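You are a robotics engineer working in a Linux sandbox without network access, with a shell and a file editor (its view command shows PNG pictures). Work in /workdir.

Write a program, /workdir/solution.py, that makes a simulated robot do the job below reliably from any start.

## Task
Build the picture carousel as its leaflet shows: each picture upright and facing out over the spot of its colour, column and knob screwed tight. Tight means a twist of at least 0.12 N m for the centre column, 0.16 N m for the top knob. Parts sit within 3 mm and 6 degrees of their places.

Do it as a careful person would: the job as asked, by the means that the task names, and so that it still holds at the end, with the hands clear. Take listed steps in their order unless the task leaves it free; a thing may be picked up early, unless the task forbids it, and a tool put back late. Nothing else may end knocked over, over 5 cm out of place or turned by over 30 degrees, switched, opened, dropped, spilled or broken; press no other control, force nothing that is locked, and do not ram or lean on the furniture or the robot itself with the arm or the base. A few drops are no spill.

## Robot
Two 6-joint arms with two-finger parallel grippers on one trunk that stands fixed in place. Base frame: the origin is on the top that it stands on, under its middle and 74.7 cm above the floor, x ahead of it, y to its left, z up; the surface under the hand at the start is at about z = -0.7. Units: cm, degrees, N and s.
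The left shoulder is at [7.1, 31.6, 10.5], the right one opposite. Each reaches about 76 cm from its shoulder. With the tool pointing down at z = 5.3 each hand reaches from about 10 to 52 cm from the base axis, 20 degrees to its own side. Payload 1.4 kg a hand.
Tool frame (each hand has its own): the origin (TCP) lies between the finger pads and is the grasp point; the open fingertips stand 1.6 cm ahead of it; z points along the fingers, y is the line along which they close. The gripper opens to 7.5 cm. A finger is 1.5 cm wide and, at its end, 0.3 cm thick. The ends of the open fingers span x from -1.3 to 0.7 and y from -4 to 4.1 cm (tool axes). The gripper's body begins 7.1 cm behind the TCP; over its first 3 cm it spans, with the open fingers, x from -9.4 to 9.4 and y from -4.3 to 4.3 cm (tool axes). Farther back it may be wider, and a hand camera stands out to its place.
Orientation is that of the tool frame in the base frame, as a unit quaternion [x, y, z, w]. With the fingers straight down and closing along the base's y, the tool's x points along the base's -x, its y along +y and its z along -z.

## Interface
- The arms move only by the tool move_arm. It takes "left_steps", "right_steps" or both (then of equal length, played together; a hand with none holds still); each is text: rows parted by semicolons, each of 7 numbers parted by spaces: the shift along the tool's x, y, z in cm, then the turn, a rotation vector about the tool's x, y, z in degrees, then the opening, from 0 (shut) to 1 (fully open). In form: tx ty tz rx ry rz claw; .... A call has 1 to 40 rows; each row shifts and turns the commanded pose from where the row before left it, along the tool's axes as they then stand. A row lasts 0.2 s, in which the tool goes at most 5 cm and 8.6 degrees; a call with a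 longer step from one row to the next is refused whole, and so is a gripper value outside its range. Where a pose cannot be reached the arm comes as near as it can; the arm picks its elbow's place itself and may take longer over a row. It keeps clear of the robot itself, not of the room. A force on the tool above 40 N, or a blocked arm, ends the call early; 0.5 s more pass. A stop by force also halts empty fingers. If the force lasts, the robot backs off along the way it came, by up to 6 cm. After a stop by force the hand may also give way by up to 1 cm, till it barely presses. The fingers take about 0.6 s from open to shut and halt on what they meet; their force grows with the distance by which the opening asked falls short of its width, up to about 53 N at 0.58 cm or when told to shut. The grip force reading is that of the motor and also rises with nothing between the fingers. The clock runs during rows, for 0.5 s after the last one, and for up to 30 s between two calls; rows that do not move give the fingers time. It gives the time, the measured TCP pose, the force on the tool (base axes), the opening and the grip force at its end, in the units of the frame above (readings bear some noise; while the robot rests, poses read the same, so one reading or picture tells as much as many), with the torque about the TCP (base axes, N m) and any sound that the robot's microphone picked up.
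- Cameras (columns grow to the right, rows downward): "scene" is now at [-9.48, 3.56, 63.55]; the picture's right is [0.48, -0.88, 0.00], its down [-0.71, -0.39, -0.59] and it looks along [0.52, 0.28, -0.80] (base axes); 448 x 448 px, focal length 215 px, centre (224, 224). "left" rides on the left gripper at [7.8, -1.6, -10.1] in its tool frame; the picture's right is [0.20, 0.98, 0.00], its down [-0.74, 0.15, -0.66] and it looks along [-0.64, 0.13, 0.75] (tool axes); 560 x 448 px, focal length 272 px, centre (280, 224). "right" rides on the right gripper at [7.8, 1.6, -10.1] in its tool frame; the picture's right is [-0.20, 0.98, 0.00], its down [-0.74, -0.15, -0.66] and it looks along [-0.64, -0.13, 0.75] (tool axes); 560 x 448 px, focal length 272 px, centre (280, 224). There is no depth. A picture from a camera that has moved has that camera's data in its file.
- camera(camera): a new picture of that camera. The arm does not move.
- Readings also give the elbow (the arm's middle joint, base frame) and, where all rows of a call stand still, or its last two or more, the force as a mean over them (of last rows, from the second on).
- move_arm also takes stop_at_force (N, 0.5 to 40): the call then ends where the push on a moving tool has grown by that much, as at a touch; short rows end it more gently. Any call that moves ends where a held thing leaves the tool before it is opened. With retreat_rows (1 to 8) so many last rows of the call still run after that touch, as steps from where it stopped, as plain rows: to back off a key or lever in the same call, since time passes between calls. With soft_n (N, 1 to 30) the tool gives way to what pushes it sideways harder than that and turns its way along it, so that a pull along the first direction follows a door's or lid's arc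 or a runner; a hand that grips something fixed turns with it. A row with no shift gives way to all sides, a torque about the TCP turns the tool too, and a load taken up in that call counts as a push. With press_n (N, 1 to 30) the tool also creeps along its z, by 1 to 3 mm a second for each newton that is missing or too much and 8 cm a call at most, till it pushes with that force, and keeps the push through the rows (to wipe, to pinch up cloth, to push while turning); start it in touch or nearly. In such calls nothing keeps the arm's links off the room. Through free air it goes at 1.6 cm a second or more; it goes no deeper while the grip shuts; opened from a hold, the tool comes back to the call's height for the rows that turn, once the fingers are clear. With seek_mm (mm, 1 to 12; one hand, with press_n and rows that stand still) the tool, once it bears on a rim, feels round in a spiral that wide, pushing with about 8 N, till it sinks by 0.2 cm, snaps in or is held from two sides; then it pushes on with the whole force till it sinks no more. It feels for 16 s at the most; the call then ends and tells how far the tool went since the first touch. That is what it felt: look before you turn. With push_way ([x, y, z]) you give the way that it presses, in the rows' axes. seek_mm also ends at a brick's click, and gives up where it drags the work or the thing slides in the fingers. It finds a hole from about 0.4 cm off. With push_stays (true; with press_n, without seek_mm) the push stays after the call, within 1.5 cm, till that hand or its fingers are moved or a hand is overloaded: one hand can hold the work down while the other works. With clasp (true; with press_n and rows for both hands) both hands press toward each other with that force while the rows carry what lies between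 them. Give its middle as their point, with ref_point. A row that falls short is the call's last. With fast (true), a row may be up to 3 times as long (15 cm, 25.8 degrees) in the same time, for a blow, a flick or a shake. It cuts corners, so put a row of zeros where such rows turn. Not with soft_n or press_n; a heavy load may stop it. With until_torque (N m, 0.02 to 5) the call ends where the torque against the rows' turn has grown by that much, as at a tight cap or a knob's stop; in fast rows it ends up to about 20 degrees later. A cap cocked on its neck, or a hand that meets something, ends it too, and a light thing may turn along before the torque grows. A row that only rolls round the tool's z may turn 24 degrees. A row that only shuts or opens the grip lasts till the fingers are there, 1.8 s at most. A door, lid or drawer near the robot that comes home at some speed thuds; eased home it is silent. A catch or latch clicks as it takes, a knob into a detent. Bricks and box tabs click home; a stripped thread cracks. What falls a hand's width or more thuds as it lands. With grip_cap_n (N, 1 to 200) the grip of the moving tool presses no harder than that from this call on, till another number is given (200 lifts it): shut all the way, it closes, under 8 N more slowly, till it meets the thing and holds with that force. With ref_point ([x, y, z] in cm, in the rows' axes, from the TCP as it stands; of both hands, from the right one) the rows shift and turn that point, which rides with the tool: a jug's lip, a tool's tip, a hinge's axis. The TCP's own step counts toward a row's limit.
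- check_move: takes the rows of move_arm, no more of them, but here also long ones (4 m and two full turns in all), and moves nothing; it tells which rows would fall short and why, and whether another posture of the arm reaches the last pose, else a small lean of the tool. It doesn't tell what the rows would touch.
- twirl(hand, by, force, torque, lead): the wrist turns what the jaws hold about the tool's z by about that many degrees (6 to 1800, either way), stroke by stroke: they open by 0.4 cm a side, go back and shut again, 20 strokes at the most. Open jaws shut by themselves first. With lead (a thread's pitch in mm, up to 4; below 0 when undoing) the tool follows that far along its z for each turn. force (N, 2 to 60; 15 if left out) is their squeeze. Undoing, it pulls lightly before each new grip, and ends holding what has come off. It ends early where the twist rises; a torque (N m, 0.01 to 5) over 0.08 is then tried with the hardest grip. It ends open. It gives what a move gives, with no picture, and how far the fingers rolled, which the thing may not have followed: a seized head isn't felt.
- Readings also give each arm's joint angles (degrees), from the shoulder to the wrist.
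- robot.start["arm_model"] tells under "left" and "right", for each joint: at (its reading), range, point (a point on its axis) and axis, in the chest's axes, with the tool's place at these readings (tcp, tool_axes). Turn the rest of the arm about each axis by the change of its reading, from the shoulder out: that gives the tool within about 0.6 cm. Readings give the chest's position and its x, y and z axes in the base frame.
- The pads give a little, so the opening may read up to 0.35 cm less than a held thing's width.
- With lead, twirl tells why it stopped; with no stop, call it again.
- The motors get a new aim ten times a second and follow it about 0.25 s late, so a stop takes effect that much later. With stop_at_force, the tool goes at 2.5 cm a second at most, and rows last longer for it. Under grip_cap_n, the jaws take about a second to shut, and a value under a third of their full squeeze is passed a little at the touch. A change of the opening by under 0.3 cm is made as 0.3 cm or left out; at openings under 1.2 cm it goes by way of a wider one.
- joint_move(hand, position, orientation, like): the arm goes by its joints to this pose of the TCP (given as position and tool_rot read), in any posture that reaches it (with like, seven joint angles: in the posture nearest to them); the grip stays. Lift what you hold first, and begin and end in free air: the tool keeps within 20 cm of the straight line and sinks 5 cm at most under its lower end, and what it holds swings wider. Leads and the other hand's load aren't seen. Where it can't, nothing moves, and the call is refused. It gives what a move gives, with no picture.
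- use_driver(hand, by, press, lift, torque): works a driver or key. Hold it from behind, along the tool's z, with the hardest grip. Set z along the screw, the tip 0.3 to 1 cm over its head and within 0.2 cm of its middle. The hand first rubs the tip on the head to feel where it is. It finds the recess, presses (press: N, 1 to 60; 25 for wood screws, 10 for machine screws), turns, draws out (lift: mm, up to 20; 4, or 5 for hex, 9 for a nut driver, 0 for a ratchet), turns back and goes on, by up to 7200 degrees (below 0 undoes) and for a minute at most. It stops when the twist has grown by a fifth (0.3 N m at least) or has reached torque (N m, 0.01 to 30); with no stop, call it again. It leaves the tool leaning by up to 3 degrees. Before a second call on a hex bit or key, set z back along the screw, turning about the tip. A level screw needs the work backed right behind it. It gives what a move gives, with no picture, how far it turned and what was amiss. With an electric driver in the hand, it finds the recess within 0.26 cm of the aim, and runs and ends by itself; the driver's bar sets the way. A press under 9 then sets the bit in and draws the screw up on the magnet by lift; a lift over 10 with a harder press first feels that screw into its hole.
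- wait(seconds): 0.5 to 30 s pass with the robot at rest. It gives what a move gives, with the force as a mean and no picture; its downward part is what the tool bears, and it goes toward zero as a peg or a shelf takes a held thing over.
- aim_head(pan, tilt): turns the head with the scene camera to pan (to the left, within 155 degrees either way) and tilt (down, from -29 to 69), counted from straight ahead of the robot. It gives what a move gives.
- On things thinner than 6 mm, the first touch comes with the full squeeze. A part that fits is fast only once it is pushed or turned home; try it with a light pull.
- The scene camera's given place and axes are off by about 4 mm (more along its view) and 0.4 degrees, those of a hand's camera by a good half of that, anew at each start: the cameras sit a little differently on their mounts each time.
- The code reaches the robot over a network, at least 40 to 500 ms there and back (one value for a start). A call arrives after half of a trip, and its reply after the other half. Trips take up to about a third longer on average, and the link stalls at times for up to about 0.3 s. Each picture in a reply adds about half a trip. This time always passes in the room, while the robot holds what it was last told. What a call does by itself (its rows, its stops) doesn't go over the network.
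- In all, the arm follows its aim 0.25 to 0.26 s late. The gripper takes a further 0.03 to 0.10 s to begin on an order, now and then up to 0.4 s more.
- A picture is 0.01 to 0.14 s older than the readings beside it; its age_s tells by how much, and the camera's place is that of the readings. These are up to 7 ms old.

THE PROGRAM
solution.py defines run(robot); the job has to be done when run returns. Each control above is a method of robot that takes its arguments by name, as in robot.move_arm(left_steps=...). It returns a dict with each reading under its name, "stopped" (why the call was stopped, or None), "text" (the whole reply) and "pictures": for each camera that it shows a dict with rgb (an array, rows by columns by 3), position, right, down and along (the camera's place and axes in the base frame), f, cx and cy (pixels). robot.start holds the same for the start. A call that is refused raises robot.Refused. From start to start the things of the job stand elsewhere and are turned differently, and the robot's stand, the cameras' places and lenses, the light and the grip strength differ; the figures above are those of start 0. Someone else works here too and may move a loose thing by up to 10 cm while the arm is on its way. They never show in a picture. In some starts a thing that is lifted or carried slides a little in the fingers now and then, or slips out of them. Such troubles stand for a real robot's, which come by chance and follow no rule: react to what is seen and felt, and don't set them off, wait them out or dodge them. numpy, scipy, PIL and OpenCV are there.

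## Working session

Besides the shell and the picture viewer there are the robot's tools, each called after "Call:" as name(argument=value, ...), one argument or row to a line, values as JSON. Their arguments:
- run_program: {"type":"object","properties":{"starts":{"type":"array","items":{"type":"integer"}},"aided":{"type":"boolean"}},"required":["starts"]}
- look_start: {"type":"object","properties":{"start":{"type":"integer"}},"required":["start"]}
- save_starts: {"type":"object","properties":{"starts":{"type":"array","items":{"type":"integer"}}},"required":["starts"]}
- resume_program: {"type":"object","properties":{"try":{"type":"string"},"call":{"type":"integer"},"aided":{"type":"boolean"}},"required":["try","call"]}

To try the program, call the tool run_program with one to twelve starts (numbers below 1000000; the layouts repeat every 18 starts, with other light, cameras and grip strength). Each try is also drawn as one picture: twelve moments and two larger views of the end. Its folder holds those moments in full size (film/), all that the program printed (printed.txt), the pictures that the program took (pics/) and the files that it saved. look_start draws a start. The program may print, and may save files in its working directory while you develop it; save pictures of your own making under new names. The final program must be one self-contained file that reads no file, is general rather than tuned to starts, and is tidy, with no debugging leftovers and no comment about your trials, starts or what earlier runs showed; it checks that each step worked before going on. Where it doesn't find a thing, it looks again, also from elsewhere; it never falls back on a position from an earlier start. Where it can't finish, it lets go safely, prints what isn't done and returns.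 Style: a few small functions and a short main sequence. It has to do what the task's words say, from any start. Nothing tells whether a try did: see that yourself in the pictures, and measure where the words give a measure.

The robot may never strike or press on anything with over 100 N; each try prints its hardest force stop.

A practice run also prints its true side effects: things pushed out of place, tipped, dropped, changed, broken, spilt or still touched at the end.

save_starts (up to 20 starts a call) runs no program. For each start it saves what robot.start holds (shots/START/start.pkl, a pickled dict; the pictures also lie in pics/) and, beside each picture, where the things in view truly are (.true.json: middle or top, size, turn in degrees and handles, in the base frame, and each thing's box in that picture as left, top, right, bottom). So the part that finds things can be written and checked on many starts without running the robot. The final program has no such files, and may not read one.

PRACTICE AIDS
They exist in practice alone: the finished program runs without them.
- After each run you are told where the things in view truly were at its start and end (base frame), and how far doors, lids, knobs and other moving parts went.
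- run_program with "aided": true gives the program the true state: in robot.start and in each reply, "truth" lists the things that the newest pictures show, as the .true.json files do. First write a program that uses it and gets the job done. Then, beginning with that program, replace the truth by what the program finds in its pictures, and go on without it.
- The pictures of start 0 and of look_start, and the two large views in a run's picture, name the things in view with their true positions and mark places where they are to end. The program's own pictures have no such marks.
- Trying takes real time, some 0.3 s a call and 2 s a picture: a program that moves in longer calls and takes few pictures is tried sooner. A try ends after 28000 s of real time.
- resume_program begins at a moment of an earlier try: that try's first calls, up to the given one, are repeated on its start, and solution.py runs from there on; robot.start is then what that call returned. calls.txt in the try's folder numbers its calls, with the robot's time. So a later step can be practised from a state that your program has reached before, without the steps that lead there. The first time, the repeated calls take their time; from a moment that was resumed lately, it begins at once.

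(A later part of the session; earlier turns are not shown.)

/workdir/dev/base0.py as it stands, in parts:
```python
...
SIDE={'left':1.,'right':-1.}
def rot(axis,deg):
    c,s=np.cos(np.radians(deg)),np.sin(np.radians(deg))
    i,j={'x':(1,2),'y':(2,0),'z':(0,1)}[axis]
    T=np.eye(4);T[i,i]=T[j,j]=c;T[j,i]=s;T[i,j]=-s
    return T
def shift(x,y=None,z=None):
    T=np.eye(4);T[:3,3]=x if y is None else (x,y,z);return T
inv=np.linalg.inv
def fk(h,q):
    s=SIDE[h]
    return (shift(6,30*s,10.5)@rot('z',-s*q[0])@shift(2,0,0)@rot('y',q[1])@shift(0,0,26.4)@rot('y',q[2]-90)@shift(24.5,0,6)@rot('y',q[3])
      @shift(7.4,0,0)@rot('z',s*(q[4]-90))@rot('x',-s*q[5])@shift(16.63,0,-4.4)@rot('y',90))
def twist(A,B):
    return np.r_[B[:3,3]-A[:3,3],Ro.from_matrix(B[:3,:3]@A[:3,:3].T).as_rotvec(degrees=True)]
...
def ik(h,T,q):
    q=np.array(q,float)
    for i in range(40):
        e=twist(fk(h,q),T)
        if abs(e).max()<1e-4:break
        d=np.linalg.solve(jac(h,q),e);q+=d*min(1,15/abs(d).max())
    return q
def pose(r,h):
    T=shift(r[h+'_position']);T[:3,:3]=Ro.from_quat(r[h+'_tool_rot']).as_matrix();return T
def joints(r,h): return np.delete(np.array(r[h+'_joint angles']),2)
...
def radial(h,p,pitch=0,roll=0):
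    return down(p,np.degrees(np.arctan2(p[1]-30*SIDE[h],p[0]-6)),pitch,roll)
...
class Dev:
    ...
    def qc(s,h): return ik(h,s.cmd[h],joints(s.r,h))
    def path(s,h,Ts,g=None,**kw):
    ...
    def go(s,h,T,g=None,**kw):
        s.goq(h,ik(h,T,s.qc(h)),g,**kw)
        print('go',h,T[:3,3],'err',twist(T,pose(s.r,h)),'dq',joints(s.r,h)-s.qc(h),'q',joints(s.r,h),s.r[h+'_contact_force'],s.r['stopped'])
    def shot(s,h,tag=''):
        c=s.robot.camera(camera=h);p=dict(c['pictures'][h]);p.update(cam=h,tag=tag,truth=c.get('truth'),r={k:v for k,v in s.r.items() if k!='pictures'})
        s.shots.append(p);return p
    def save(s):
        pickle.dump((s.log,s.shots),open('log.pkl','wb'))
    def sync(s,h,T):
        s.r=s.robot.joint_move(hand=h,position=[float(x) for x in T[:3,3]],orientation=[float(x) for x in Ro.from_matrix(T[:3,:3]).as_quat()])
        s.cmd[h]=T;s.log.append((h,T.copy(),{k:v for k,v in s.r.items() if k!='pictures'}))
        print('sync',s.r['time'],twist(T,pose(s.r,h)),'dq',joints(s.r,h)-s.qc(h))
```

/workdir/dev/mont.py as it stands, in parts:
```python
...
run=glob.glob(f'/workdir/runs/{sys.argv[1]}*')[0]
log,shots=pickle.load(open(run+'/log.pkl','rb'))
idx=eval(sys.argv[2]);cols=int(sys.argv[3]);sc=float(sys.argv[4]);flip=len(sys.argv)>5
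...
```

Call:
run_program(
  starts=[0],
  aided=true,
)

```text
start 0: the program ran to its end; ended at 291 s after 98 calls; force stops 0; side effects: none; picture: runs/007_start0/film.png
truly, at the start (base frame, cm): carousel foot middle [24.4, 12.1, 0.8], turned 128.0 degrees; turntable middle [25.5, 34.0, 1.6], turned -18.0 degrees; grooved post middle [46.2, 37.8, 5.1], turned -63.0 degrees; grooved post middle [46.0, 33.0, 5.1], turned -63.0 degrees; grooved post middle [45.7, 28.2, 5.1], turned -63.0 degrees; grooved post middle [51.0, 37.5, 5.1], turned -63.0 degrees; grooved post middle [50.8, 32.7, 5.1], turned -63.0 degrees; grooved post middle [50.5, 27.9, 5.1], turned -63.0 degrees; small red picture middle [30.3, -10.6, 4.0], turned -93.0 degrees; small yellow picture middle [24.6, -1.4, 4.0], turned -93.0 degrees; small green picture middle [37.0, -2.2, 4.0], turned -93.0 degrees; small blue picture middle [24.1, -10.2, 4.0], turned -93.0 degrees; small orange picture middle [36.5, -10.9, 4.0], turned -93.0 degrees; small purple picture middle [30.8, -1.8, 4.0], turned -93.0 degrees; carousel roof middle [23.9, 55.6, 0.2], turned -70.0 degrees; brass collar middle [45.0, -2.3, 0.2], turned 91.0 degrees
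truly, at the end (base frame, cm): carousel foot middle [24.4, 12.1, 0.8], turned 128.0 degrees; turntable middle [25.5, 34.0, 1.6], turned -18.0 degrees; grooved post middle [46.2, 37.8, 5.1], turned -63.0 degrees; grooved post middle [46.0, 33.0, 5.1], turned -63.0 degrees; grooved post middle [51.0, 37.5, 5.1], turned -63.0 degrees; small red picture middle [30.3, -10.6, 4.0], turned -93.0 degrees; small yellow picture middle [24.6, -1.4, 4.0], turned -93.0 degrees; small green picture middle [37.0, -2.2, 4.0], turned -93.0 degrees; small blue picture middle [24.1, -10.2, 4.0], turned -93.0 degrees; small orange picture middle [36.5, -10.9, 4.0], turned -93.0 degrees; small purple picture middle [30.8, -1.8, 4.0], turned -93.0 degrees; carousel roof middle [23.9, 55.6, 0.2], turned -70.0 degrees; brass collar middle [45.0, -2.3, 0.2], turned 91.0 degrees; centre column middle [49.7, 43.0, 4.5], turned -86.0 degrees; top knob middle [45.1, -6.6, 0.7], turned -89.0 degrees; red wedge middle [39.1, -23.2, 0.8], turned -3.0 degrees
```

```bash
cd /workdir && cat runs/007*/out.txt
```

```text
go left [25. 45. 20.] err [-0.37  0.2   0.07 -0.03  1.29 -0.92] dq [-0.41  0.6  -0.85  1.25  0.3  -1.5 ] q [-38.7 -12.2  97.6  75.6  90.3  -1.5] [0.9, 2.3, 2.3] None
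sync 4.3 [-0.25 -0.02  0.59 -0.54 -0.18  0.54] dq [-0.15 -0.76 -0.49  0.85 -0.4   0.5 ]
[[-0.17  0.06 -0.38 -0.4   0.1  -0.03]
 [-0.49 -0.02  0.13  0.14  0.27 -0.07]
 [ 0.   -0.48 -0.47 -0.03  0.    0.  ]
 [-0.    0.34  0.34  0.34  0.91 -0.24]
 [ 0.    0.94  0.94  0.94 -0.32  0.09]
 [-1.   -0.   -0.   -0.    0.26  0.97]]
s2 2.2-.8x12   mean [ 0.11  0.31  0.09  0.25 -0.02  0.26 -0.14 -0.03 -0.21] std [0.15 0.26 0.18 0.22 0.18 0.17 0.1  0.09 0.11] 2.19
s3 2.2-.8x12   mean [ 0.1   0.36 -0.    0.35  0.15  0.19 -0.13  0.02 -0.19] std [0.12 0.24 0.24 0.15 0.16 0.17 0.09 0.1  0.18] 2.2
s3 3-.8x12     mean [ 0.18  0.33 -0.21  0.4   0.23  0.31 -0.08 -0.02 -0.06] std [0.06 0.08 0.18 0.14 0.09 0.14 0.04 0.05 0.05] 2.15
s1 1.8-.8x12   mean [ 0.16  0.26  0.12  0.33  0.05  0.22 -0.19 -0.02 -0.2 ] std [0.14 0.32 0.25 0.22 0.26 0.28 0.13 0.13 0.13] 2.17
s3 slow        mean [-0.07  0.07  0.01  0.36  0.1   0.11 -0.12  0.1  -0.04] std [0.06 0.07 0.12 0.06 0.05 0.08 0.05 0.03 0.04] 2.49
run2           mean [ 0.04 -0.11 -0.26  0.58  0.28  0.03 -0.11  0.11  0.17] std [0.15 0.14 0.13 0.11 0.11 0.13 0.05 0.06 0.06] 1.36
run4           mean [ 0.02 -0.   -0.37  0.7   0.22 -0.   -0.13  0.09  0.16] std [0.1  0.25 0.26 0.17 0.11 0.14 0.07 0.05 0.05] 1.16
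run2 s3        mean [-0.21 -0.14  0.32  0.21 -0.29 -0.26 -0.19  0.12 -0.1 ] std [0.12 0.13 0.13 0.12 0.1  0.13 0.05 0.04 0.05] 1.38
```

```bash
cd /workdir && cat >> dev/base0.py <<'E'
LO=np.array([-145,-40,5,-85,5,-115]);HI=np.array([170,115,128,85,175,115])
def ok(h,T):
    p=T[:3,3];q=ik(h,T,[-SIDE[h]*np.degrees(np.arctan2(p[1]-30*SIDE[h],p[0]-6)),20,80,50,90,0])
    return (q>LO).all() and (q<HI).all() and abs(twist(fk(h,q),T)).max()<.01
E
cat > dev/e4.py <<'E'
def run(robot):
    import sys
    sys.stdout=open('out.txt','w',buffering=1)
    d=Dev(robot);L='left';R='right'
    tr={t['name']:t for t in robot.start['truth']}
    c=np.array(tr['turntable']['centre']);rng=np.random.default_rng(2)
    home={h:radial(h,[32,34*SIDE[h],24],30) for h in SIDE}
    for h in SIDE: d.go(h,home[h]);d.sync(h,home[h])
    d.shot('scene')
    for h in SIDE:
        d.go(h,radial(h,[45,34*SIDE[h],36],70))
        for g in [1,.75,.5,.25,0,1]:
            d.path(h,[d.cmd[h]]*3,g);d.shot(h,'gap')
        d.go(h,home[h]);n=0
        while n<22:
            T=radial(h,c+[rng.uniform(-5,5),rng.uniform(-5,5),rng.uniform(6,16)],rng.uniform(-8,30))@rot('x',rng.uniform(-20,20))@rot('z',rng.uniform(-100,100))
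            cam=(T@[7.8,-1.6*SIDE[h],-10.1,1])[:3];v=(c-cam)/np.linalg.norm(c-cam);v=T[:3,:3].T@v
            if not ok(h,T) or cam[2]<14 or v@[-.42,.09*SIDE[h],.9]<.985: continue
            n+=1;d.go(h,T);d.path(h,[T]*2);d.shot(h,'cal')
            if n%6==0:
                q=d.qc(h)
                for s in (1,-1):
                    d.path(h,[fk(h,q+s*np.array([1,1,-1,1,1,1])*k) for k in (2,3,3,3,2,1,0,0,0)]);d.shot(h,'cal')
        d.go(h,radial(h,c+[0,0,20],25));d.go(h,home[h])
    d.save()
E
cat dev/base0.py dev/e4.py > solution.py
cat > dev/crop.py <<'E'
import sys,pickle,cv2,numpy as np,glob
def load(run): return pickle.load(open(glob.glob(f'/workdir/runs/{run}*')[0]+'/log.pkl','rb'))
def crop(im,x,y,w,h,sc,gamma=1,grid=20):
    im=(255*(im/255.)**gamma).astype(np.uint8)
    M=np.array([[sc,0,-x*sc],[0,sc,-y*sc]],float)
    o=cv2.warpAffine(im,M,(int(w*sc),int(h*sc)),flags=cv2.INTER_CUBIC)
    for u in range(-(-x//grid)*grid,x+w,grid): cv2.line(o,(int((u-x)*sc),0),(int((u-x)*sc),8),(0,255,255));cv2.putText(o,str(u),(int((u-x)*sc)+2,18),0,.4,(0,255,255))
    for v in range(-(-y//grid)*grid,y+h,grid): cv2.line(o,(0,int((v-y)*sc)),(8,int((v-y)*sc)),(0,255,255));cv2.putText(o,str(v),(10,int((v-y)*sc)+4),0,.4,(0,255,255))
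    return o
def show(ims,cols,name='m'):
    H=max(i.shape[0] for i in ims);W=max(i.shape[1] for i in ims)
    ims=[np.pad(i,((0,H-i.shape[0]),(0,W-i.shape[1]),(0,0))) for i in ims]
    while len(ims)%cols: ims.append(ims[0]*0)
    cv2.imwrite(f'/workdir/v/{name}.png',np.vstack([np.hstack(ims[i:i+cols]) for i in range(0,len(ims),cols)])[:,:,::-1])
E
cd dev; python3 -c "
from crop import *
l,s=load('004')
show([crop(s[14]['rgb'],150,0,300,240,3,.7),crop(s[12]['rgb'],150,20,300,240,3,.6),crop(s[1]['rgb'],150,20,300,240,3,.7),crop(s[8]['rgb'],360,0,200,160,4.5,.6)],2)"
```

```text
(no output)
```

Call:
run_program(
  starts=[14,32,10],
  aided=true,
)

```text
start 14: the program ran to its end; ended at 291 s after 193 calls; force stops 0; side effects: none; picture: runs/008_start14/film.png
truly, at the start (base frame, cm): carousel foot middle [22.2, -20.5, 1.1], turned -7.0 degrees; nylon glide middle [47.1, -31.0, 0.6], turned 86.0 degrees; nylon glide middle [46.8, -34.6, 0.6], turned 86.0 degrees; nylon glide middle [46.5, -38.2, 0.6], turned 86.0 degrees; turntable middle [22.1, -0.3, 1.9], turned -90.0 degrees; grooved post middle [42.0, 6.1, 5.4], turned -55.0 degrees; grooved post middle [42.3, 1.4, 5.4], turned -55.0 degrees; grooved post middle [42.7, -3.4, 5.4], turned -55.0 degrees; grooved post middle [46.7, 6.5, 5.4], turned -55.0 degrees; grooved post middle [47.1, 1.7, 5.4], turned -55.0 degrees; grooved post middle [47.5, -3.0, 5.4], turned -55.0 degrees; small red picture middle [32.9, -44.0, 4.3], turned -85.0 degrees; small yellow picture middle [26.0, -35.7, 4.3], turned -85.0 degrees; small green picture middle [38.3, -34.7, 4.3], turned -85.0 degrees; small orange picture middle [39.0, -43.5, 4.3], turned -85.0 degrees; small purple picture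 middle [32.1, -35.2, 4.3], turned -85.0 degrees
truly, at the end (base frame, cm): carousel foot middle [22.2, -20.5, 1.1], turned -7.0 degrees; nylon glide middle [47.1, -31.0, 0.6], turned 86.0 degrees; nylon glide middle [46.8, -34.6, 0.6], turned 86.0 degrees; nylon glide middle [46.5, -38.2, 0.6], turned 86.0 degrees; turntable middle [22.1, -0.3, 1.9], turned -90.0 degrees; grooved post middle [42.0, 6.1, 5.4], turned -55.0 degrees; grooved post middle [42.3, 1.4, 5.4], turned -55.0 degrees; grooved post middle [42.7, -3.4, 5.4], turned -55.0 degrees; grooved post middle [46.7, 6.5, 5.4], turned -55.0 degrees; grooved post middle [47.1, 1.7, 5.4], turned -55.0 degrees; grooved post middle [47.5, -3.0, 5.4], turned -55.0 degrees; small red picture middle [32.9, -44.0, 4.3], turned -85.0 degrees; small yellow picture middle [26.0, -35.7, 4.3], turned -85.0 degrees; small green picture middle [38.3, -34.7, 4.3], turned -85.0 degrees; small blue picture middle [26.7, -44.5, 4.3], turned -85.0 degrees; small orange picture middle [39.0, -43.5, 4.3], turned -85.0 degrees

start 32: the program ran to its end; ended at 315 s after 193 calls; force stops 0; side effects: none; picture: runs/008_start32/film.png
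truly, at the start (base frame, cm): carousel foot middle [22.2, -20.5, 0.8], turned -7.0 degrees; nylon glide middle [47.1, -31.0, 0.3], turned 86.0 degrees; nylon glide middle [46.8, -34.6, 0.3], turned 86.0 degrees; nylon glide middle [46.5, -38.2, 0.3], turned 86.0 degrees; turntable middle [22.1, -0.3, 1.6], turned -90.0 degrees; grooved post middle [42.0, 6.1, 5.1], turned -55.0 degrees; grooved post middle [42.3, 1.4, 5.1], turned -55.0 degrees; grooved post middle [42.7, -3.4, 5.1], turned -55.0 degrees; grooved post middle [46.7, 6.5, 5.1], turned -55.0 degrees; grooved post middle [47.1, 1.7, 5.1], turned -55.0 degrees; grooved post middle [47.5, -3.0, 5.1], turned -55.0 degrees; small red picture middle [32.9, -44.0, 4.1], turned -85.0 degrees; small yellow picture middle [26.0, -35.7, 4.1], turned -85.0 degrees; small green picture middle [38.3, -34.7, 4.1], turned -85.0 degrees; small orange picture middle [39.0, -43.5, 4.1], turned -85.0 degrees; small purple picture middle [32.1, -35.2, 4.1], turned -85.0 degrees
truly, at the end (base frame, cm): carousel foot middle [22.2, -20.5, 0.8], turned -7.0 degrees; nylon glide middle [47.1, -31.0, 0.3], turned 86.0 degrees; nylon glide middle [46.8, -34.6, 0.3], turned 86.0 degrees; nylon glide middle [46.5, -38.2, 0.3], turned 86.0 degrees; turntable middle [22.1, -0.3, 1.6], turned -90.0 degrees; grooved post middle [42.0, 6.1, 5.1], turned -55.0 degrees; grooved post middle [42.3, 1.4, 5.1], turned -55.0 degrees; grooved post middle [42.7, -3.4, 5.1], turned -55.0 degrees; grooved post middle [46.7, 6.5, 5.1], turned -55.0 degrees; grooved post middle [47.1, 1.7, 5.1], turned -55.0 degrees; grooved post middle [47.5, -3.0, 5.1], turned -55.0 degrees; small red picture middle [32.9, -44.0, 4.1], turned -85.0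 degrees; small yellow picture middle [26.0, -35.7, 4.1], turned -85.0 degrees; small green picture middle [38.3, -34.7, 4.1], turned -85.0 degrees; small blue picture middle [26.7, -44.5, 4.1], turned -85.0 degrees; small orange picture middle [39.0, -43.5, 4.1], turned -85.0 degrees

start 10: the program ran to its end; ended at 311 s after 193 calls; force stops 0; side effects: none; picture: runs/008_start10/film.png
truly, at the start (base frame, cm): carousel foot middle [19.8, -3.1, 0.8], turned -66.0 degrees; nylon glide middle [45.4, -14.7, 0.3], turned 86.0 degrees; nylon glide middle [45.1, -18.3, 0.3], turned 86.0 degrees; nylon glide middle [44.9, -21.9, 0.3], turned 86.0 degrees; turntable middle [29.0, 19.2, 1.6], turned 13.0 degrees; grooved post middle [44.7, 22.1, 5.1], turned -60.0 degrees; grooved post middle [44.6, 17.3, 5.1], turned -60.0 degrees; grooved post middle [44.6, 12.5, 5.1], turned -60.0 degrees; grooved post middle [49.5, 22.0, 5.1], turned -60.0 degrees; grooved post middle [49.4, 17.2, 5.1], turned -60.0 degrees; grooved post middle [49.4, 12.4, 5.1], turned -60.0 degrees; small red picture middle [31.2, -27.0, 4.0], turned -90.0 degrees; small yellow picture middle [25.1, -18.2, 4.0], turned -90.0 degrees; small green picture middle [37.5, -18.3, 4.0], turned -90.0 degrees; small blue picture middle [25.0, -27.0, 4.0], turned -90.0 degrees; small orange picture middle [37.4, -27.1, 4.0], turned -90.0 degrees
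truly, at the end (base frame, cm): carousel foot middle [19.8, -3.1, 0.8], turned -66.0 degrees; nylon glide middle [45.4, -14.7, 0.3], turned 86.0 degrees; nylon glide middle [45.1, -18.3, 0.3], turned 86.0 degrees; nylon glide middle [44.9, -21.9, 0.3], turned 86.0 degrees; turntable middle [29.0, 19.2, 1.6], turned 13.0 degrees; grooved post middle [44.7, 22.1, 5.1], turned -60.0 degrees; grooved post middle [44.6, 17.3, 5.1], turned -60.0 degrees; grooved post middle [44.6, 12.5, 5.1], turned -60.0 degrees; grooved post middle [49.5, 22.0, 5.1], turned -60.0 degrees; grooved post middle [49.4, 17.2, 5.1], turned -60.0 degrees; grooved post middle [49.4, 12.4, 5.1], turned -60.0 degrees; small red picture middle [31.2, -27.0, 4.0], turned -90.0 degrees; small yellow picture middle [25.1, -18.2, 4.0], turned -90.0 degrees; small green picture middle [37.5, -18.3, 4.0], turned -90.0 degrees; small blue picture middle [25.0, -27.0, 4.0], turned -90.0 degrees; small orange picture middle [37.4, -27.1, 4.0], turned -90.0 degrees
```

View /workdir/v/m.png

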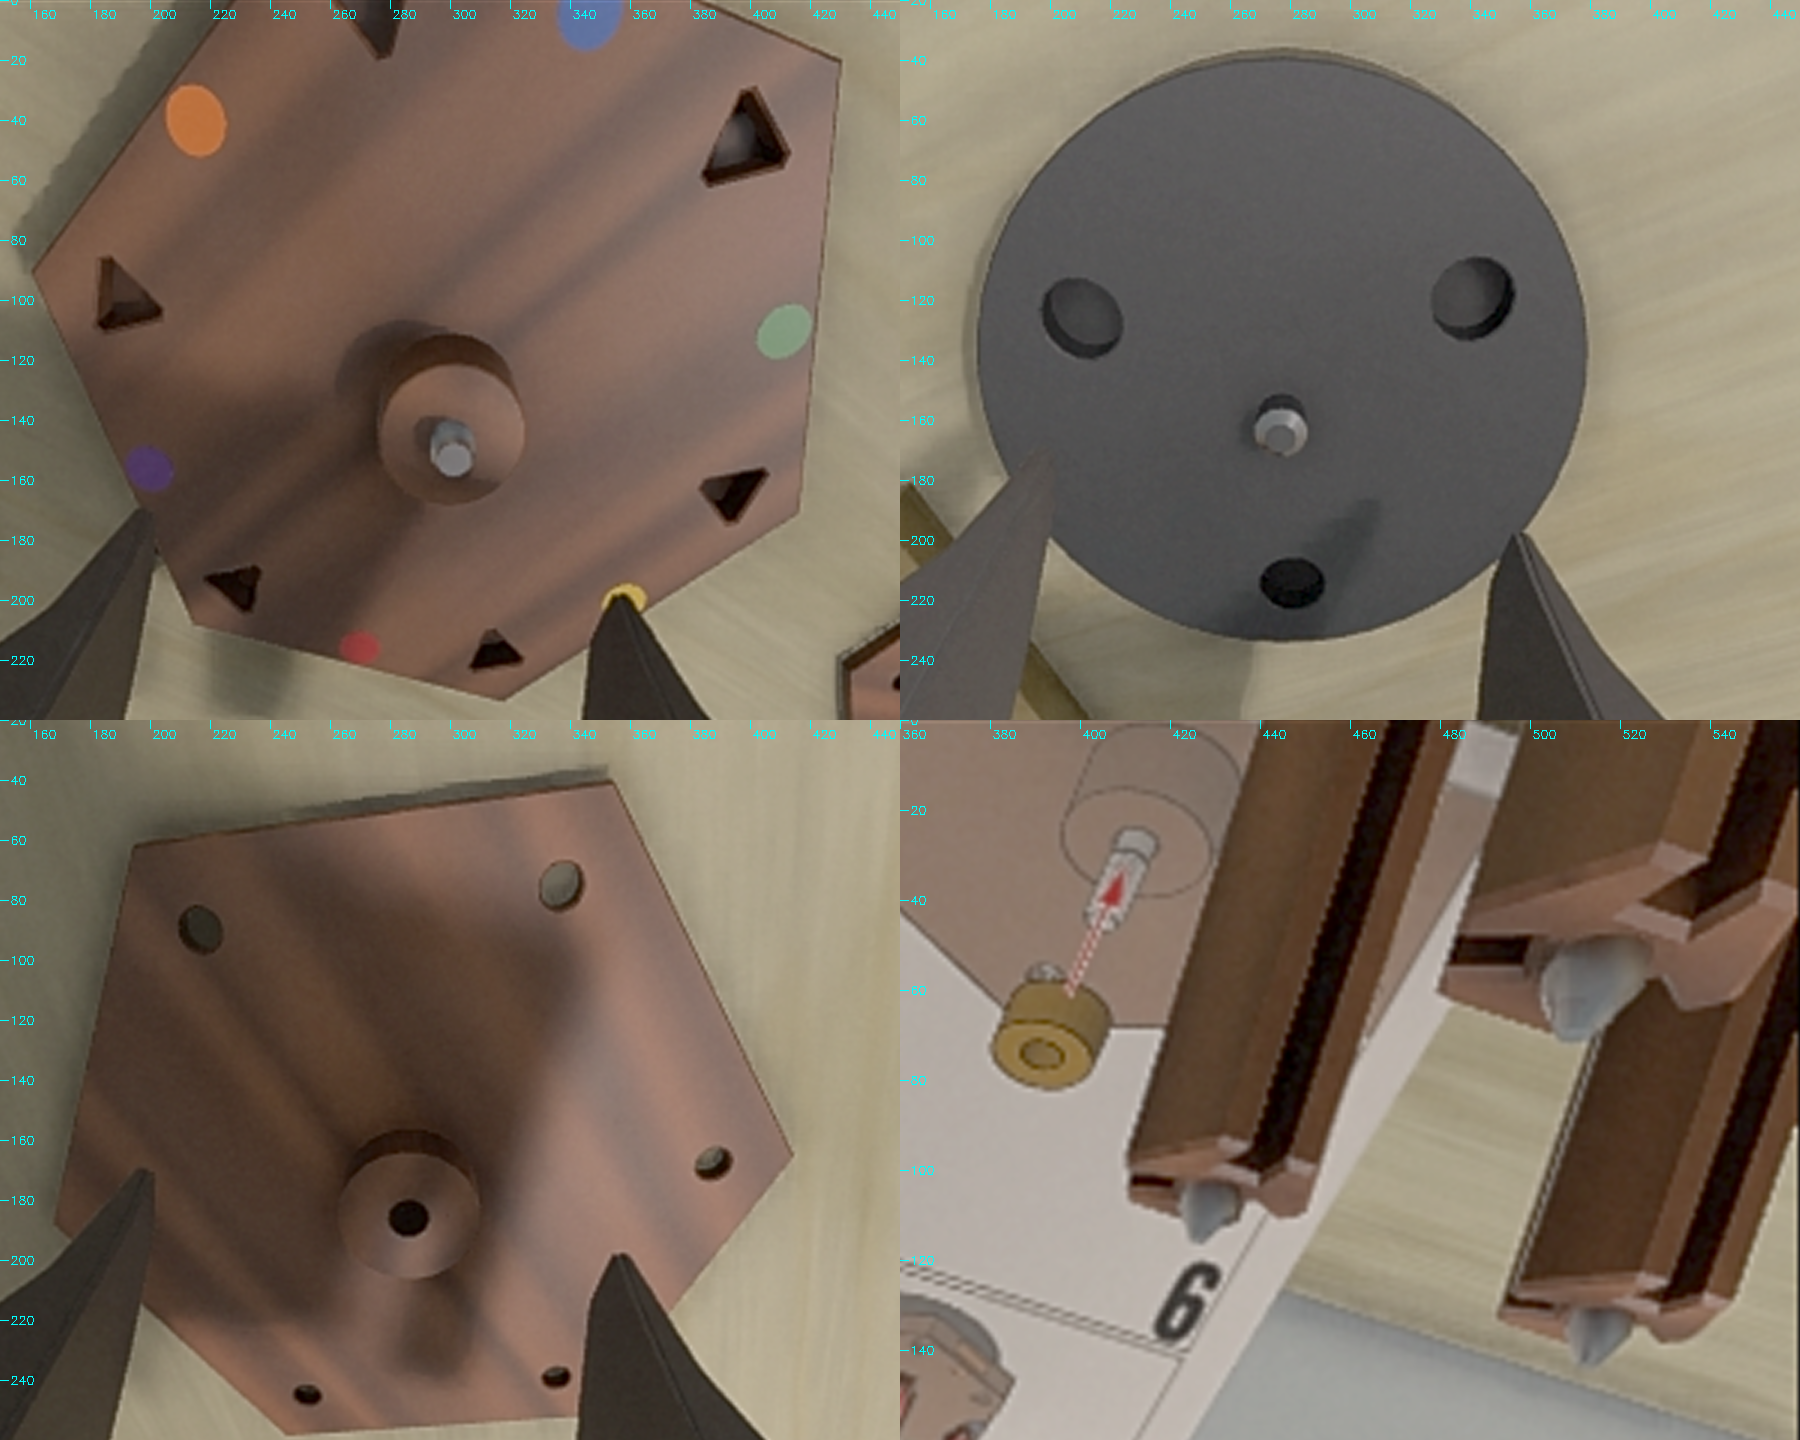

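```bash
cd /workdir/dev; cat > g1.py <<'E'
from crop import *
from base0 import *
from scipy.optimize import least_squares
l,s=load('004')
def cam(p):
    T=shift(p['position']);T[:3,:3]=np.array([p['right'],p['down'],p['along']]).T;return T
def proj(p,C,X):
    Y=(X-C[:3,3])@C[:3,:3];return Y[:,:2]/Y[:,2:]*p['f']+[p['cx']-.5,p['cy']-.5]
def ex(v): 
    T=shift(v[:3]);T[:3,:3]=Ro.from_rotvec(v[3:],degrees=True).as_matrix();return T
def hexa(c,yaw,z,R=8.314): return np.array([[c[0]+R*np.cos(a),c[1]+R*np.sin(a),z] for a in np.radians(yaw+60*np.arange(6))])
def rect(p,C,T,S=9,n=900):
    g=(np.arange(n)-n/2)*2*S/n;X,Y=np.meshgrid(g,-g);P=np.c_[X.ravel(),Y.ravel(),0*X.ravel()]@T[:3,:3].T+T[:3,3]
    uv=proj(p,C,P).astype(np.float32).reshape(n,n,2);o=cv2.remap((255*(p['rgb']/255.)**.7).astype(np.uint8),uv,None,cv2.INTER_CUBIC)
    for k in range(-int(S),int(S)+1):
        u=int(n/2+k*n/2/S)
        for j in range(-int(S),int(S)+1): cv2.circle(o,(u,int(n/2+j*n/2/S)),1,(0,255,255),-1)
    return o
if __name__=='__main__':
  out=[]
  for i,c,yaw,z,uv in [(14,(25.5,34),-18,.7,[(160.5,90),(214.5,208),(317.5,233.5),(416,170),(430.3,20.5)]),(1,(23.9,55.6),-70,-.1,[(194.5,62),(354.5,40),(414.5,165),(168,187),(245.5,258.5)])]:
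    p=s[i];C=cam(p);X=hexa(c,yaw,z);u=proj(p,C,X);print(u)
    uv=np.array(uv);j=[np.argmin(np.linalg.norm(u-x,axis=1)) for x in uv];print(j)
    r=least_squares(lambda v:(proj(p,C@ex(v),X[j])-uv).ravel(),np.zeros(6));print(r.x,r.fun)
    T=pose(p['r'],'left');print('tool err',twist(T,C@ex(r.x)@inv(C)@T),'mount',inv(T)@C)
    out.append(rect(p,C@ex(r.x),shift(*c,z)@rot('z',yaw)))
  show(out,2)
E
python3 g1.py
```

```text
[[216.67 207.13]
 [319.43 220.39]
 [408.6  147.12]
 [400.04  -6.14]
 [224.06 -48.6 ]
 [148.42 103.06]]
[np.int64(5), np.int64(0), np.int64(1), np.int64(2), np.int64(3)]
[-1.46  0.35  0.7   2.58  4.34 -6.15] [ 0.12  0.02 -0.06  0.09  0.17 -0.07 -0.34  0.25  0.07 -0.21]
tool err [ 0.42 -0.48 -0.65 -1.66  2.04  7.51] mount [[ 0.2  -0.73 -0.65  7.68]
 [ 0.98  0.15  0.13 -1.55]
 [ 0.   -0.66  0.75 -9.93]
 [ 0.    0.    0.    1.  ]]
[[153.62  65.16]
 [153.47 191.8 ]
 [240.86 250.29]
 [337.55 233.  ]
 [392.38 138.92]
 [308.53  19.66]]
[np.int64(0), np.int64(5), np.int64(4), np.int64(1), np.int64(2)]
[-1.74  0.47  0.31  3.36  2.44 -6.8 ] [ 0.1  -0.48 -0.26  0.17  0.12  0.14  0.03  0.48  0.11 -0.27]
tool err [ 1.19 -0.59 -0.38 -4.01 -0.99  6.81] mount [[ 0.2  -0.73 -0.65  7.7 ]
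 [ 0.98  0.15  0.13 -1.53]
 [ 0.   -0.66  0.75 -9.97]
 [ 0.    0.    0.    1.  ]]
```

View /workdir/v/m.png

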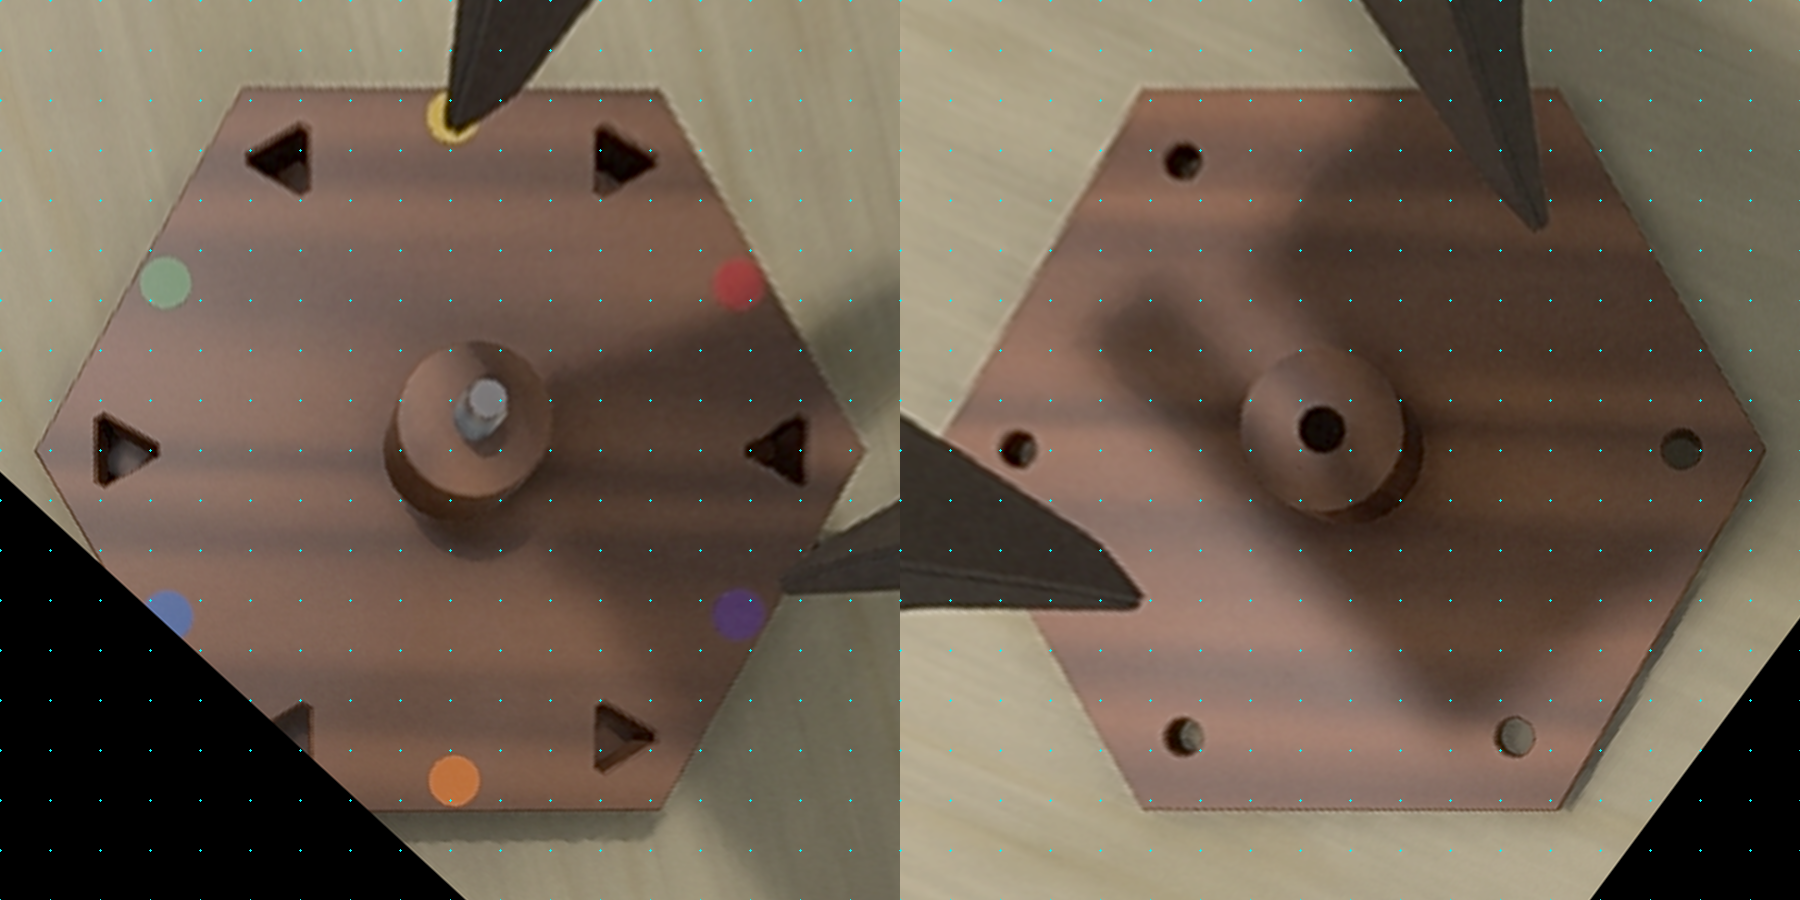

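```bash
cd /workdir/dev; grep -c . ../runs/008_start14/out.txt; grep '!' ../runs/008*/out.txt | head; python3 -c "
from crop import *
l,s=load('008_start14')
print([(i,x['cam'],x['r'].get(x['cam']+'_finger_gap')) for i,x in enumerate(s) if x['tag']=='gap'])
show([crop(s[i]['rgb'],0,140,560,308,1.7,.6) for i in [1,3,5,35,37,39]],2)"
```

```text
56
[(1, 'left', 7.49), (2, 'left', 5.6), (3, 'left', 3.81), (4, 'left', 1.89), (5, 'left', 0.0), (6, 'left', 7.49), (35, 'right', 7.49), (36, 'right', 5.6), (37, 'right', 3.81), (38, 'right', 1.89), (39, 'right', 0.0), (40, 'right', 7.49)]
```

View /workdir/v/m.png

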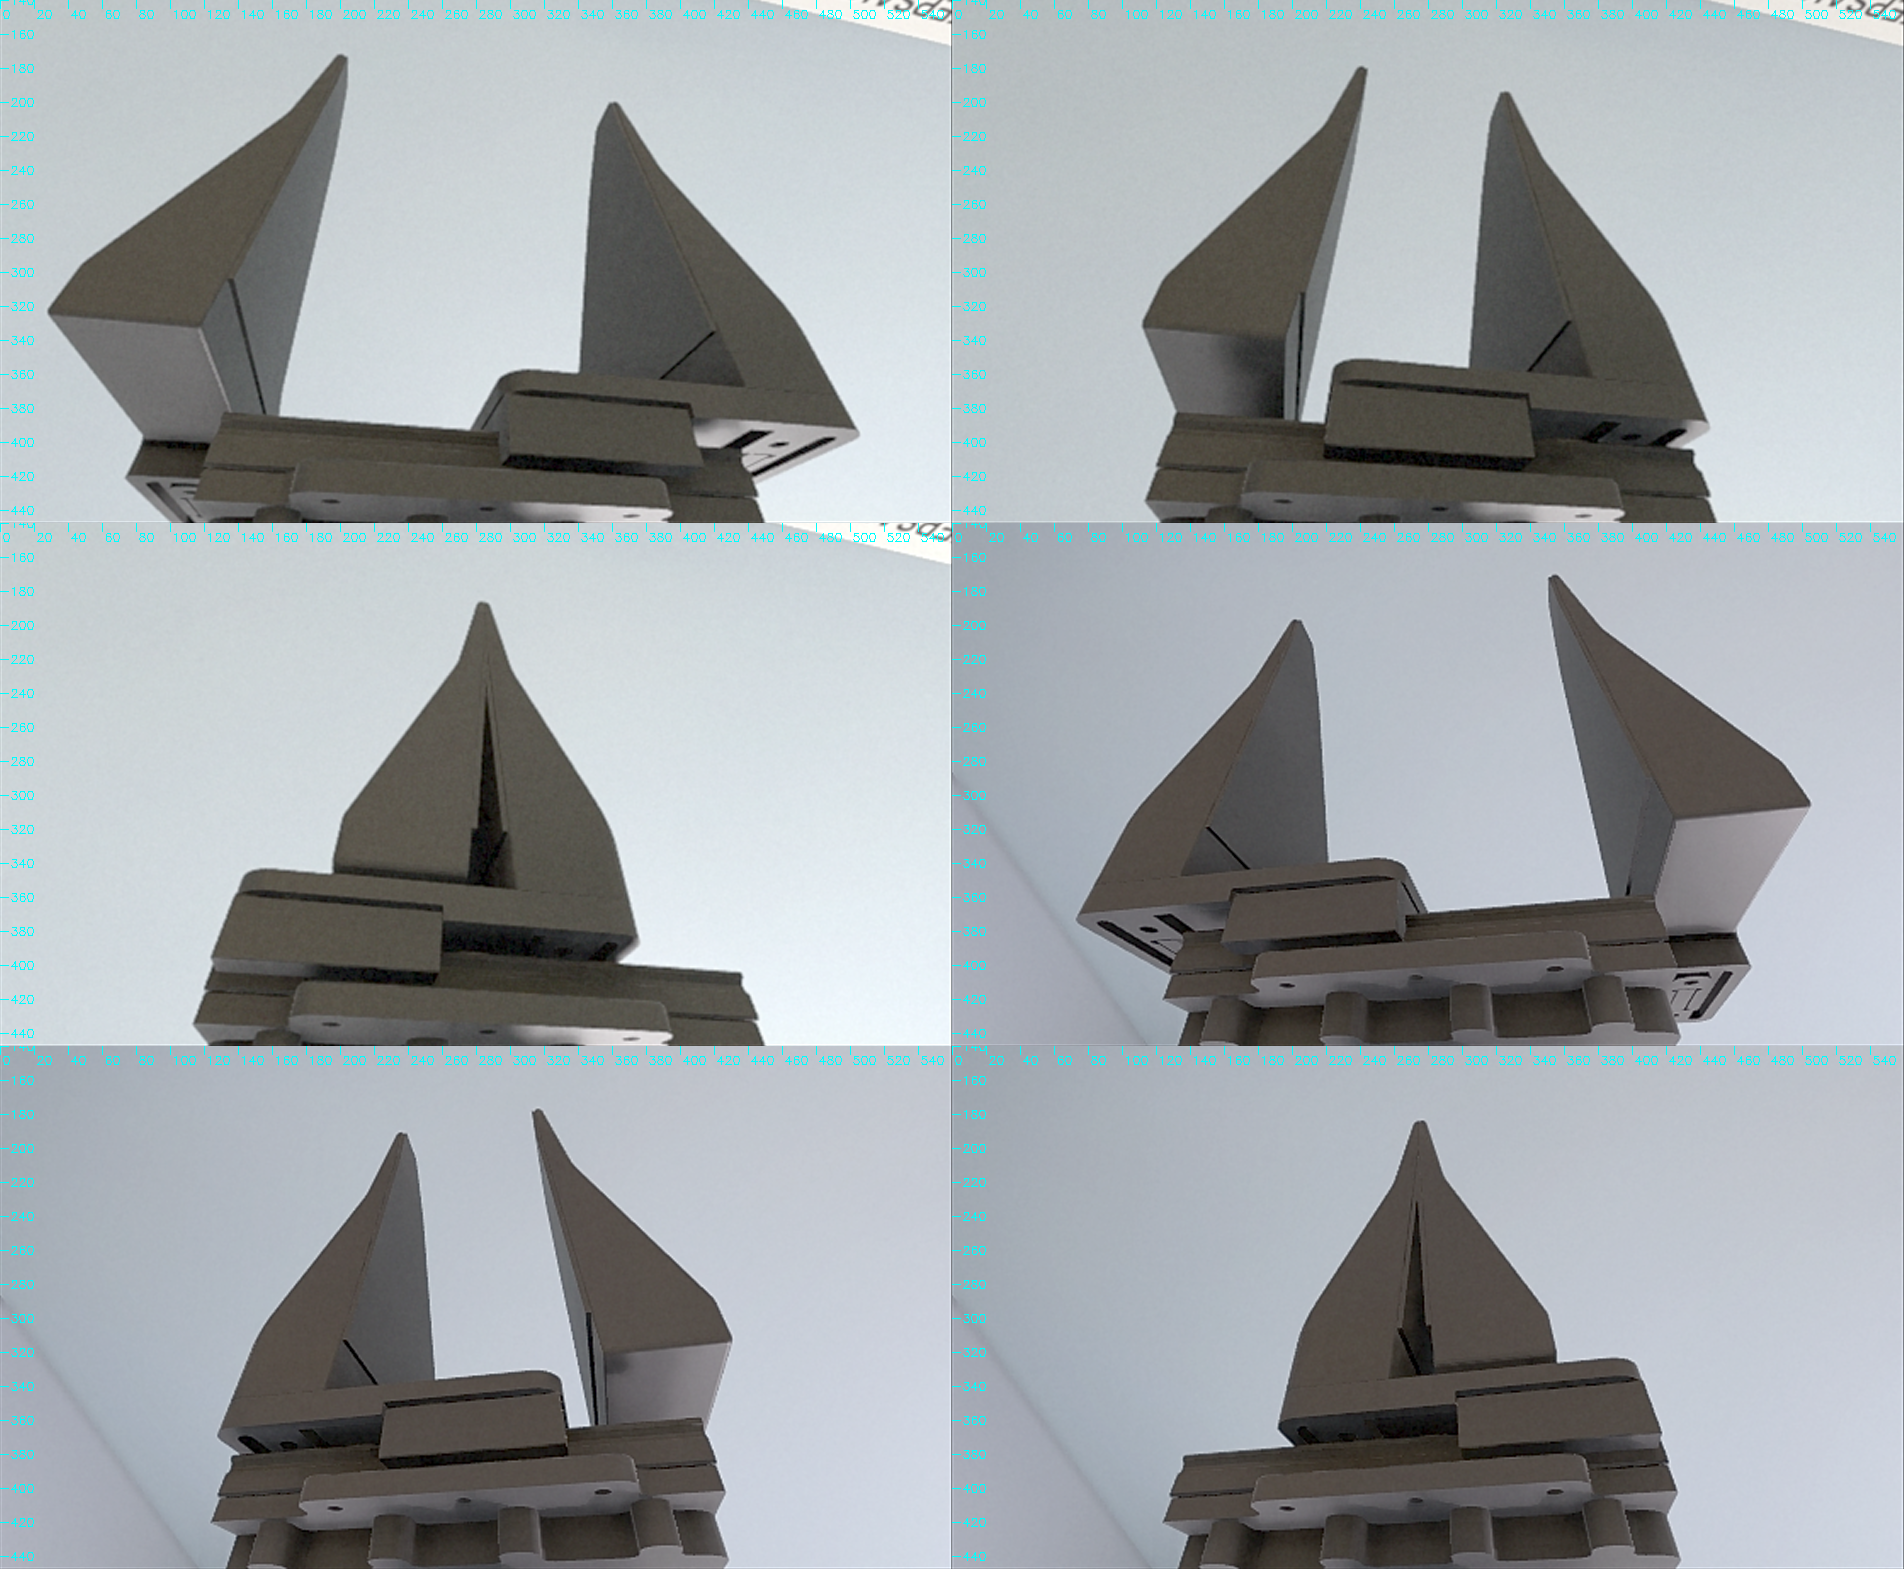

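```bash
cd /workdir/dev; cat > g2.py <<'E'
from g1 import *
import os
for st in [0,1,2,3,4,10,14]:
    d=pickle.load(open(f'../shots/{st}/start.pkl','rb'))
    for h in SIDE:
        p=d['pictures'][h];M=inv(pose(d,h))@cam(p);print(st,h,M[:3,3],Ro.from_matrix(M[:3,:3]).as_rotvec(degrees=True),p['f'],p['cx'],p['cy'],twist(fk(h,joints(d,h)),pose(d,h)),end=' | ')
    print(d['pictures']['scene']['f'])
l,s=load('008_start14')
for i in [1,3,5,8,9,10,35,37,39,45,46]:
    p=s[i];h=p['cam'];M=inv(pose(p['r'],h))@cam(p);print(i,h,M[:3,3],Ro.from_matrix(M[:3,:3]).as_rotvec(degrees=True),p['f'],p['cx'],p['cy'],twist(fk(h,joints(p['r'],h)),pose(p['r'],h)))
p=s[1];M=inv(pose(p['r'],'left'))@cam(p)
def px(x,y,k): return [(x-952*(k==1))/1.7,(y-523*(k==2))/1.7+140]
gaps=[7.49,3.81,0]
F={'A tip':(-1,[(343,55),(1364,67),(481,602)]),'A knee':(-1,[(290,113),(1325,127),(460,662)]),'A sh':(-1,[(81,265),(1168,274),(343,817)]),'A c':(-1,[(48,313),(1142,324),(333,868)]),'A in':(-1,[(201,328),(1286,335),(469,875)]),'A slit':(-1,[(231,279),(1303,292),(475,829)]),
'B tip':(1,[(613,102),(1505,92),(485,602)]),'B far':(1,[(597,130),(1491,117)]),'B knee':(1,[(661,170),(1543,158),(512,672)]),'B sh':(1,[(793,312),(1661,311),(609,822)]),'B c':(1,[(860,434),(1708,421),(638,938)]),'B slit':(1,[(714,332),(1570,321),(506,832)]),'B in':(1,[(745,387),(1591,377),(517,889)]),'B blk':(1,[(500,396),(1333,381),(239,893)])}
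for k,(sg,uv) in F.items():
    r=least_squares(lambda X:np.concatenate([proj(p,M,X[None]+[0,sg*gaps[j]/2,0])[0]-px(*u,j) for j,u in enumerate(uv)]),np.zeros(3));print(k,r.x,r.fun)
E
python3 g2.py
```

```text
0 left [  7.78  -1.55 -10.09] [-34.34 -27.92  74.71] 272.0 280.0 224.0 [-0.01 -0.    0.01  0.01 -0.01 -0.04] | 0 right [  7.87   1.61 -10.02] [-29.51 -36.25  96.69] 272.0 280.0 224.0 [-0.   -0.    0.01  0.    0.04 -0.07] | 215.3
1 left [  7.79  -1.6  -10.08] [-34.37 -27.97  74.71] 272.0 280.0 224.0 [ 0.01  0.01 -0.02 -0.02 -0.02  0.03] | 1 right [  7.89   1.69 -10.  ] [-29.6  -36.26  96.85] 272.0 280.0 224.0 [-0.02  0.01 -0.    0.02  0.14  0.06] | 212.9
2 left [  7.78  -1.57 -10.07] [-34.44 -27.95  74.73] 272.0 280.0 224.0 [-0.02  0.02 -0.02 -0.03  0.09  0.04] | 2 right [  7.89   1.67 -10.  ] [-29.57 -36.19  96.79] 272.0 280.0 224.0 [ 0.01  0.05  0.03  0.03  0.02 -0.04] | 203.6
3 left [  7.79  -1.54 -10.07] [-34.36 -27.98  74.69] 272.0 280.0 224.0 [ 0.03  0.01  0.03  0.03 -0.11  0.03] | 3 right [  7.83   1.65 -10.04] [-29.49 -36.19  96.71] 272.0 280.0 224.0 [-0.02 -0.02 -0.02  0.   -0.06 -0.15] | 187.7
4 left [  7.79  -1.52 -10.06] [-34.32 -27.89  74.8 ] 272.0 280.0 224.0 [ 0.02  0.02  0.04  0.1  -0.1   0.03] | 4 right [ 7.87  1.66 -9.99] [-29.59 -36.07  96.81] 272.0 280.0 224.0 [-0.03 -0.01  0.01 -0.01  0.05 -0.14] | 228.0
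10 left [  7.76  -1.58 -10.11] [-34.35 -27.98  74.69] 272.0 280.0 224.0 [-0.01 -0.01 -0.01 -0.02 -0.06 -0.05] | 10 right [  7.87   1.68 -10.02] [-29.6  -36.3   96.81] 272.0 280.0 224.0 [-0.   -0.02 -0.01  0.    0.05 -0.02] | 217.5
14 left [  7.78  -1.55 -10.07] [-34.45 -27.91  74.61] 272.0 280.0 224.0 [ 0.02  0.02 -0.01  0.   -0.02  0.05] | 14 right [ 7.89  1.65 -9.98] [-29.7  -36.19  96.78] 272.0 280.0 224.0 [-0.01  0.02  0.01 -0.1   0.11  0.05] | 232.8
1 left [  7.79  -1.58 -10.11] [-34.57 -27.93  74.74] 272.0 280.0 224.0 [ 0.    0.04 -0.02  0.03  0.03 -0.03]
3 left [  7.78  -1.57 -10.12] [-34.48 -27.93  74.71] 272.0 280.0 224.0 [ 0.    0.01 -0.05 -0.03  0.03 -0.  ]
5 left [  7.78  -1.57 -10.06] [-34.47 -27.94  74.72] 272.0 280.0 224.0 [-0.01  0.01 -0.02  0.05  0.02 -0.04]
8 left [  7.8   -1.56 -10.05] [-34.46 -27.89  74.6 ] 272.0 280.0 224.0 [-0.   -0.03  0.    0.06 -0.   -0.04]
9 left [  7.78  -1.58 -10.09] [-34.38 -27.83  74.66] 272.0 280.0 224.0 [ 0.02 -0.02  0.02 -0.07 -0.06  0.03]
10 left [  7.8   -1.56 -10.08] [-34.36 -27.85  74.62] 272.0 280.0 224.0 [-0.01  0.    0.01  0.03 -0.05 -0.05]
35 right [  7.86   1.67 -10.01] [-29.66 -36.21  96.9 ] 272.0 280.0 224.0 [-0.   -0.03 -0.02 -0.    0.05 -0.09]
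37 right [  7.88   1.69 -10.  ] [-29.62 -36.26  96.8 ] 272.0 280.0 224.0 [ 0.01 -0.03 -0.01  0.11  0.02 -0.03]
39 right [ 7.88  1.68 -9.98] [-29.67 -36.21  96.9 ] 272.0 280.0 224.0 [ 0.02 -0.03  0.01  0.02  0.03 -0.09]
45 right [  7.85   1.68 -10.01] [-29.53 -36.33  96.79] 272.0 280.0 224.0 [-0.04 -0.01  0.02  0.02  0.05  0.1 ]
46 right [  7.87   1.67 -10.01] [-29.52 -36.27  96.7 ] 272.0 280.0 224.0 [ 0.04  0.01  0.01  0.02 -0.04 -0.06]
A tip [0.87 0.05 0.65] [-0.04  0.02  0.08  0.01 -0.04 -0.04]
A knee [ 0.97 -0.52 -2.14] [-0.49  0.13  1.03 -0.35 -0.54  0.23]
A sh [ 0.99 -2.26 -6.2 ] [ 0.24 -0.72 -0.59  2.25  0.35 -1.56]
A c [ 0.93 -2.27 -6.95] [-0.82  0.71  1.43  2.03 -0.6  -2.87]
A in [ 1.07 -0.29 -6.99] [-0.69 -1.16  1.5   2.07 -0.81 -0.89]
A slit [ 1.04 -0.19 -6.23] [-0.82  0.25  1.64  0.28 -0.82 -0.55]
B tip [0.93 0.16 0.55] [ 0.38 -0.03 -0.64 -0.43  0.26  0.45]
B far [-0.15  0.12  0.65] [ 0.17 -1.01 -0.16  0.99]
B knee [ 0.94  0.75 -2.1 ] [ 0.22  0.19 -0.59  0.78  0.36 -0.94]
B sh [ 0.83  2.38 -5.67] [ 0.54  3.25 -1.46 -1.93  0.91 -1.2 ]
B c [ 0.99  2.27 -7.66] [ 0.27 -1.41 -0.41  1.54  0.15 -0.17]
B slit [ 1.    0.37 -6.23] [ 0.63 -0.36 -1.1   0.01  0.47  0.33]
B in [ 1.07  0.46 -7.16] [ 0.44 -0.29 -0.76  0.01  0.32  0.26]
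B blk [ 0.63 -3.43 -7.37] [ 1.04 -2.06 -1.67  0.97  0.65  0.98]
```

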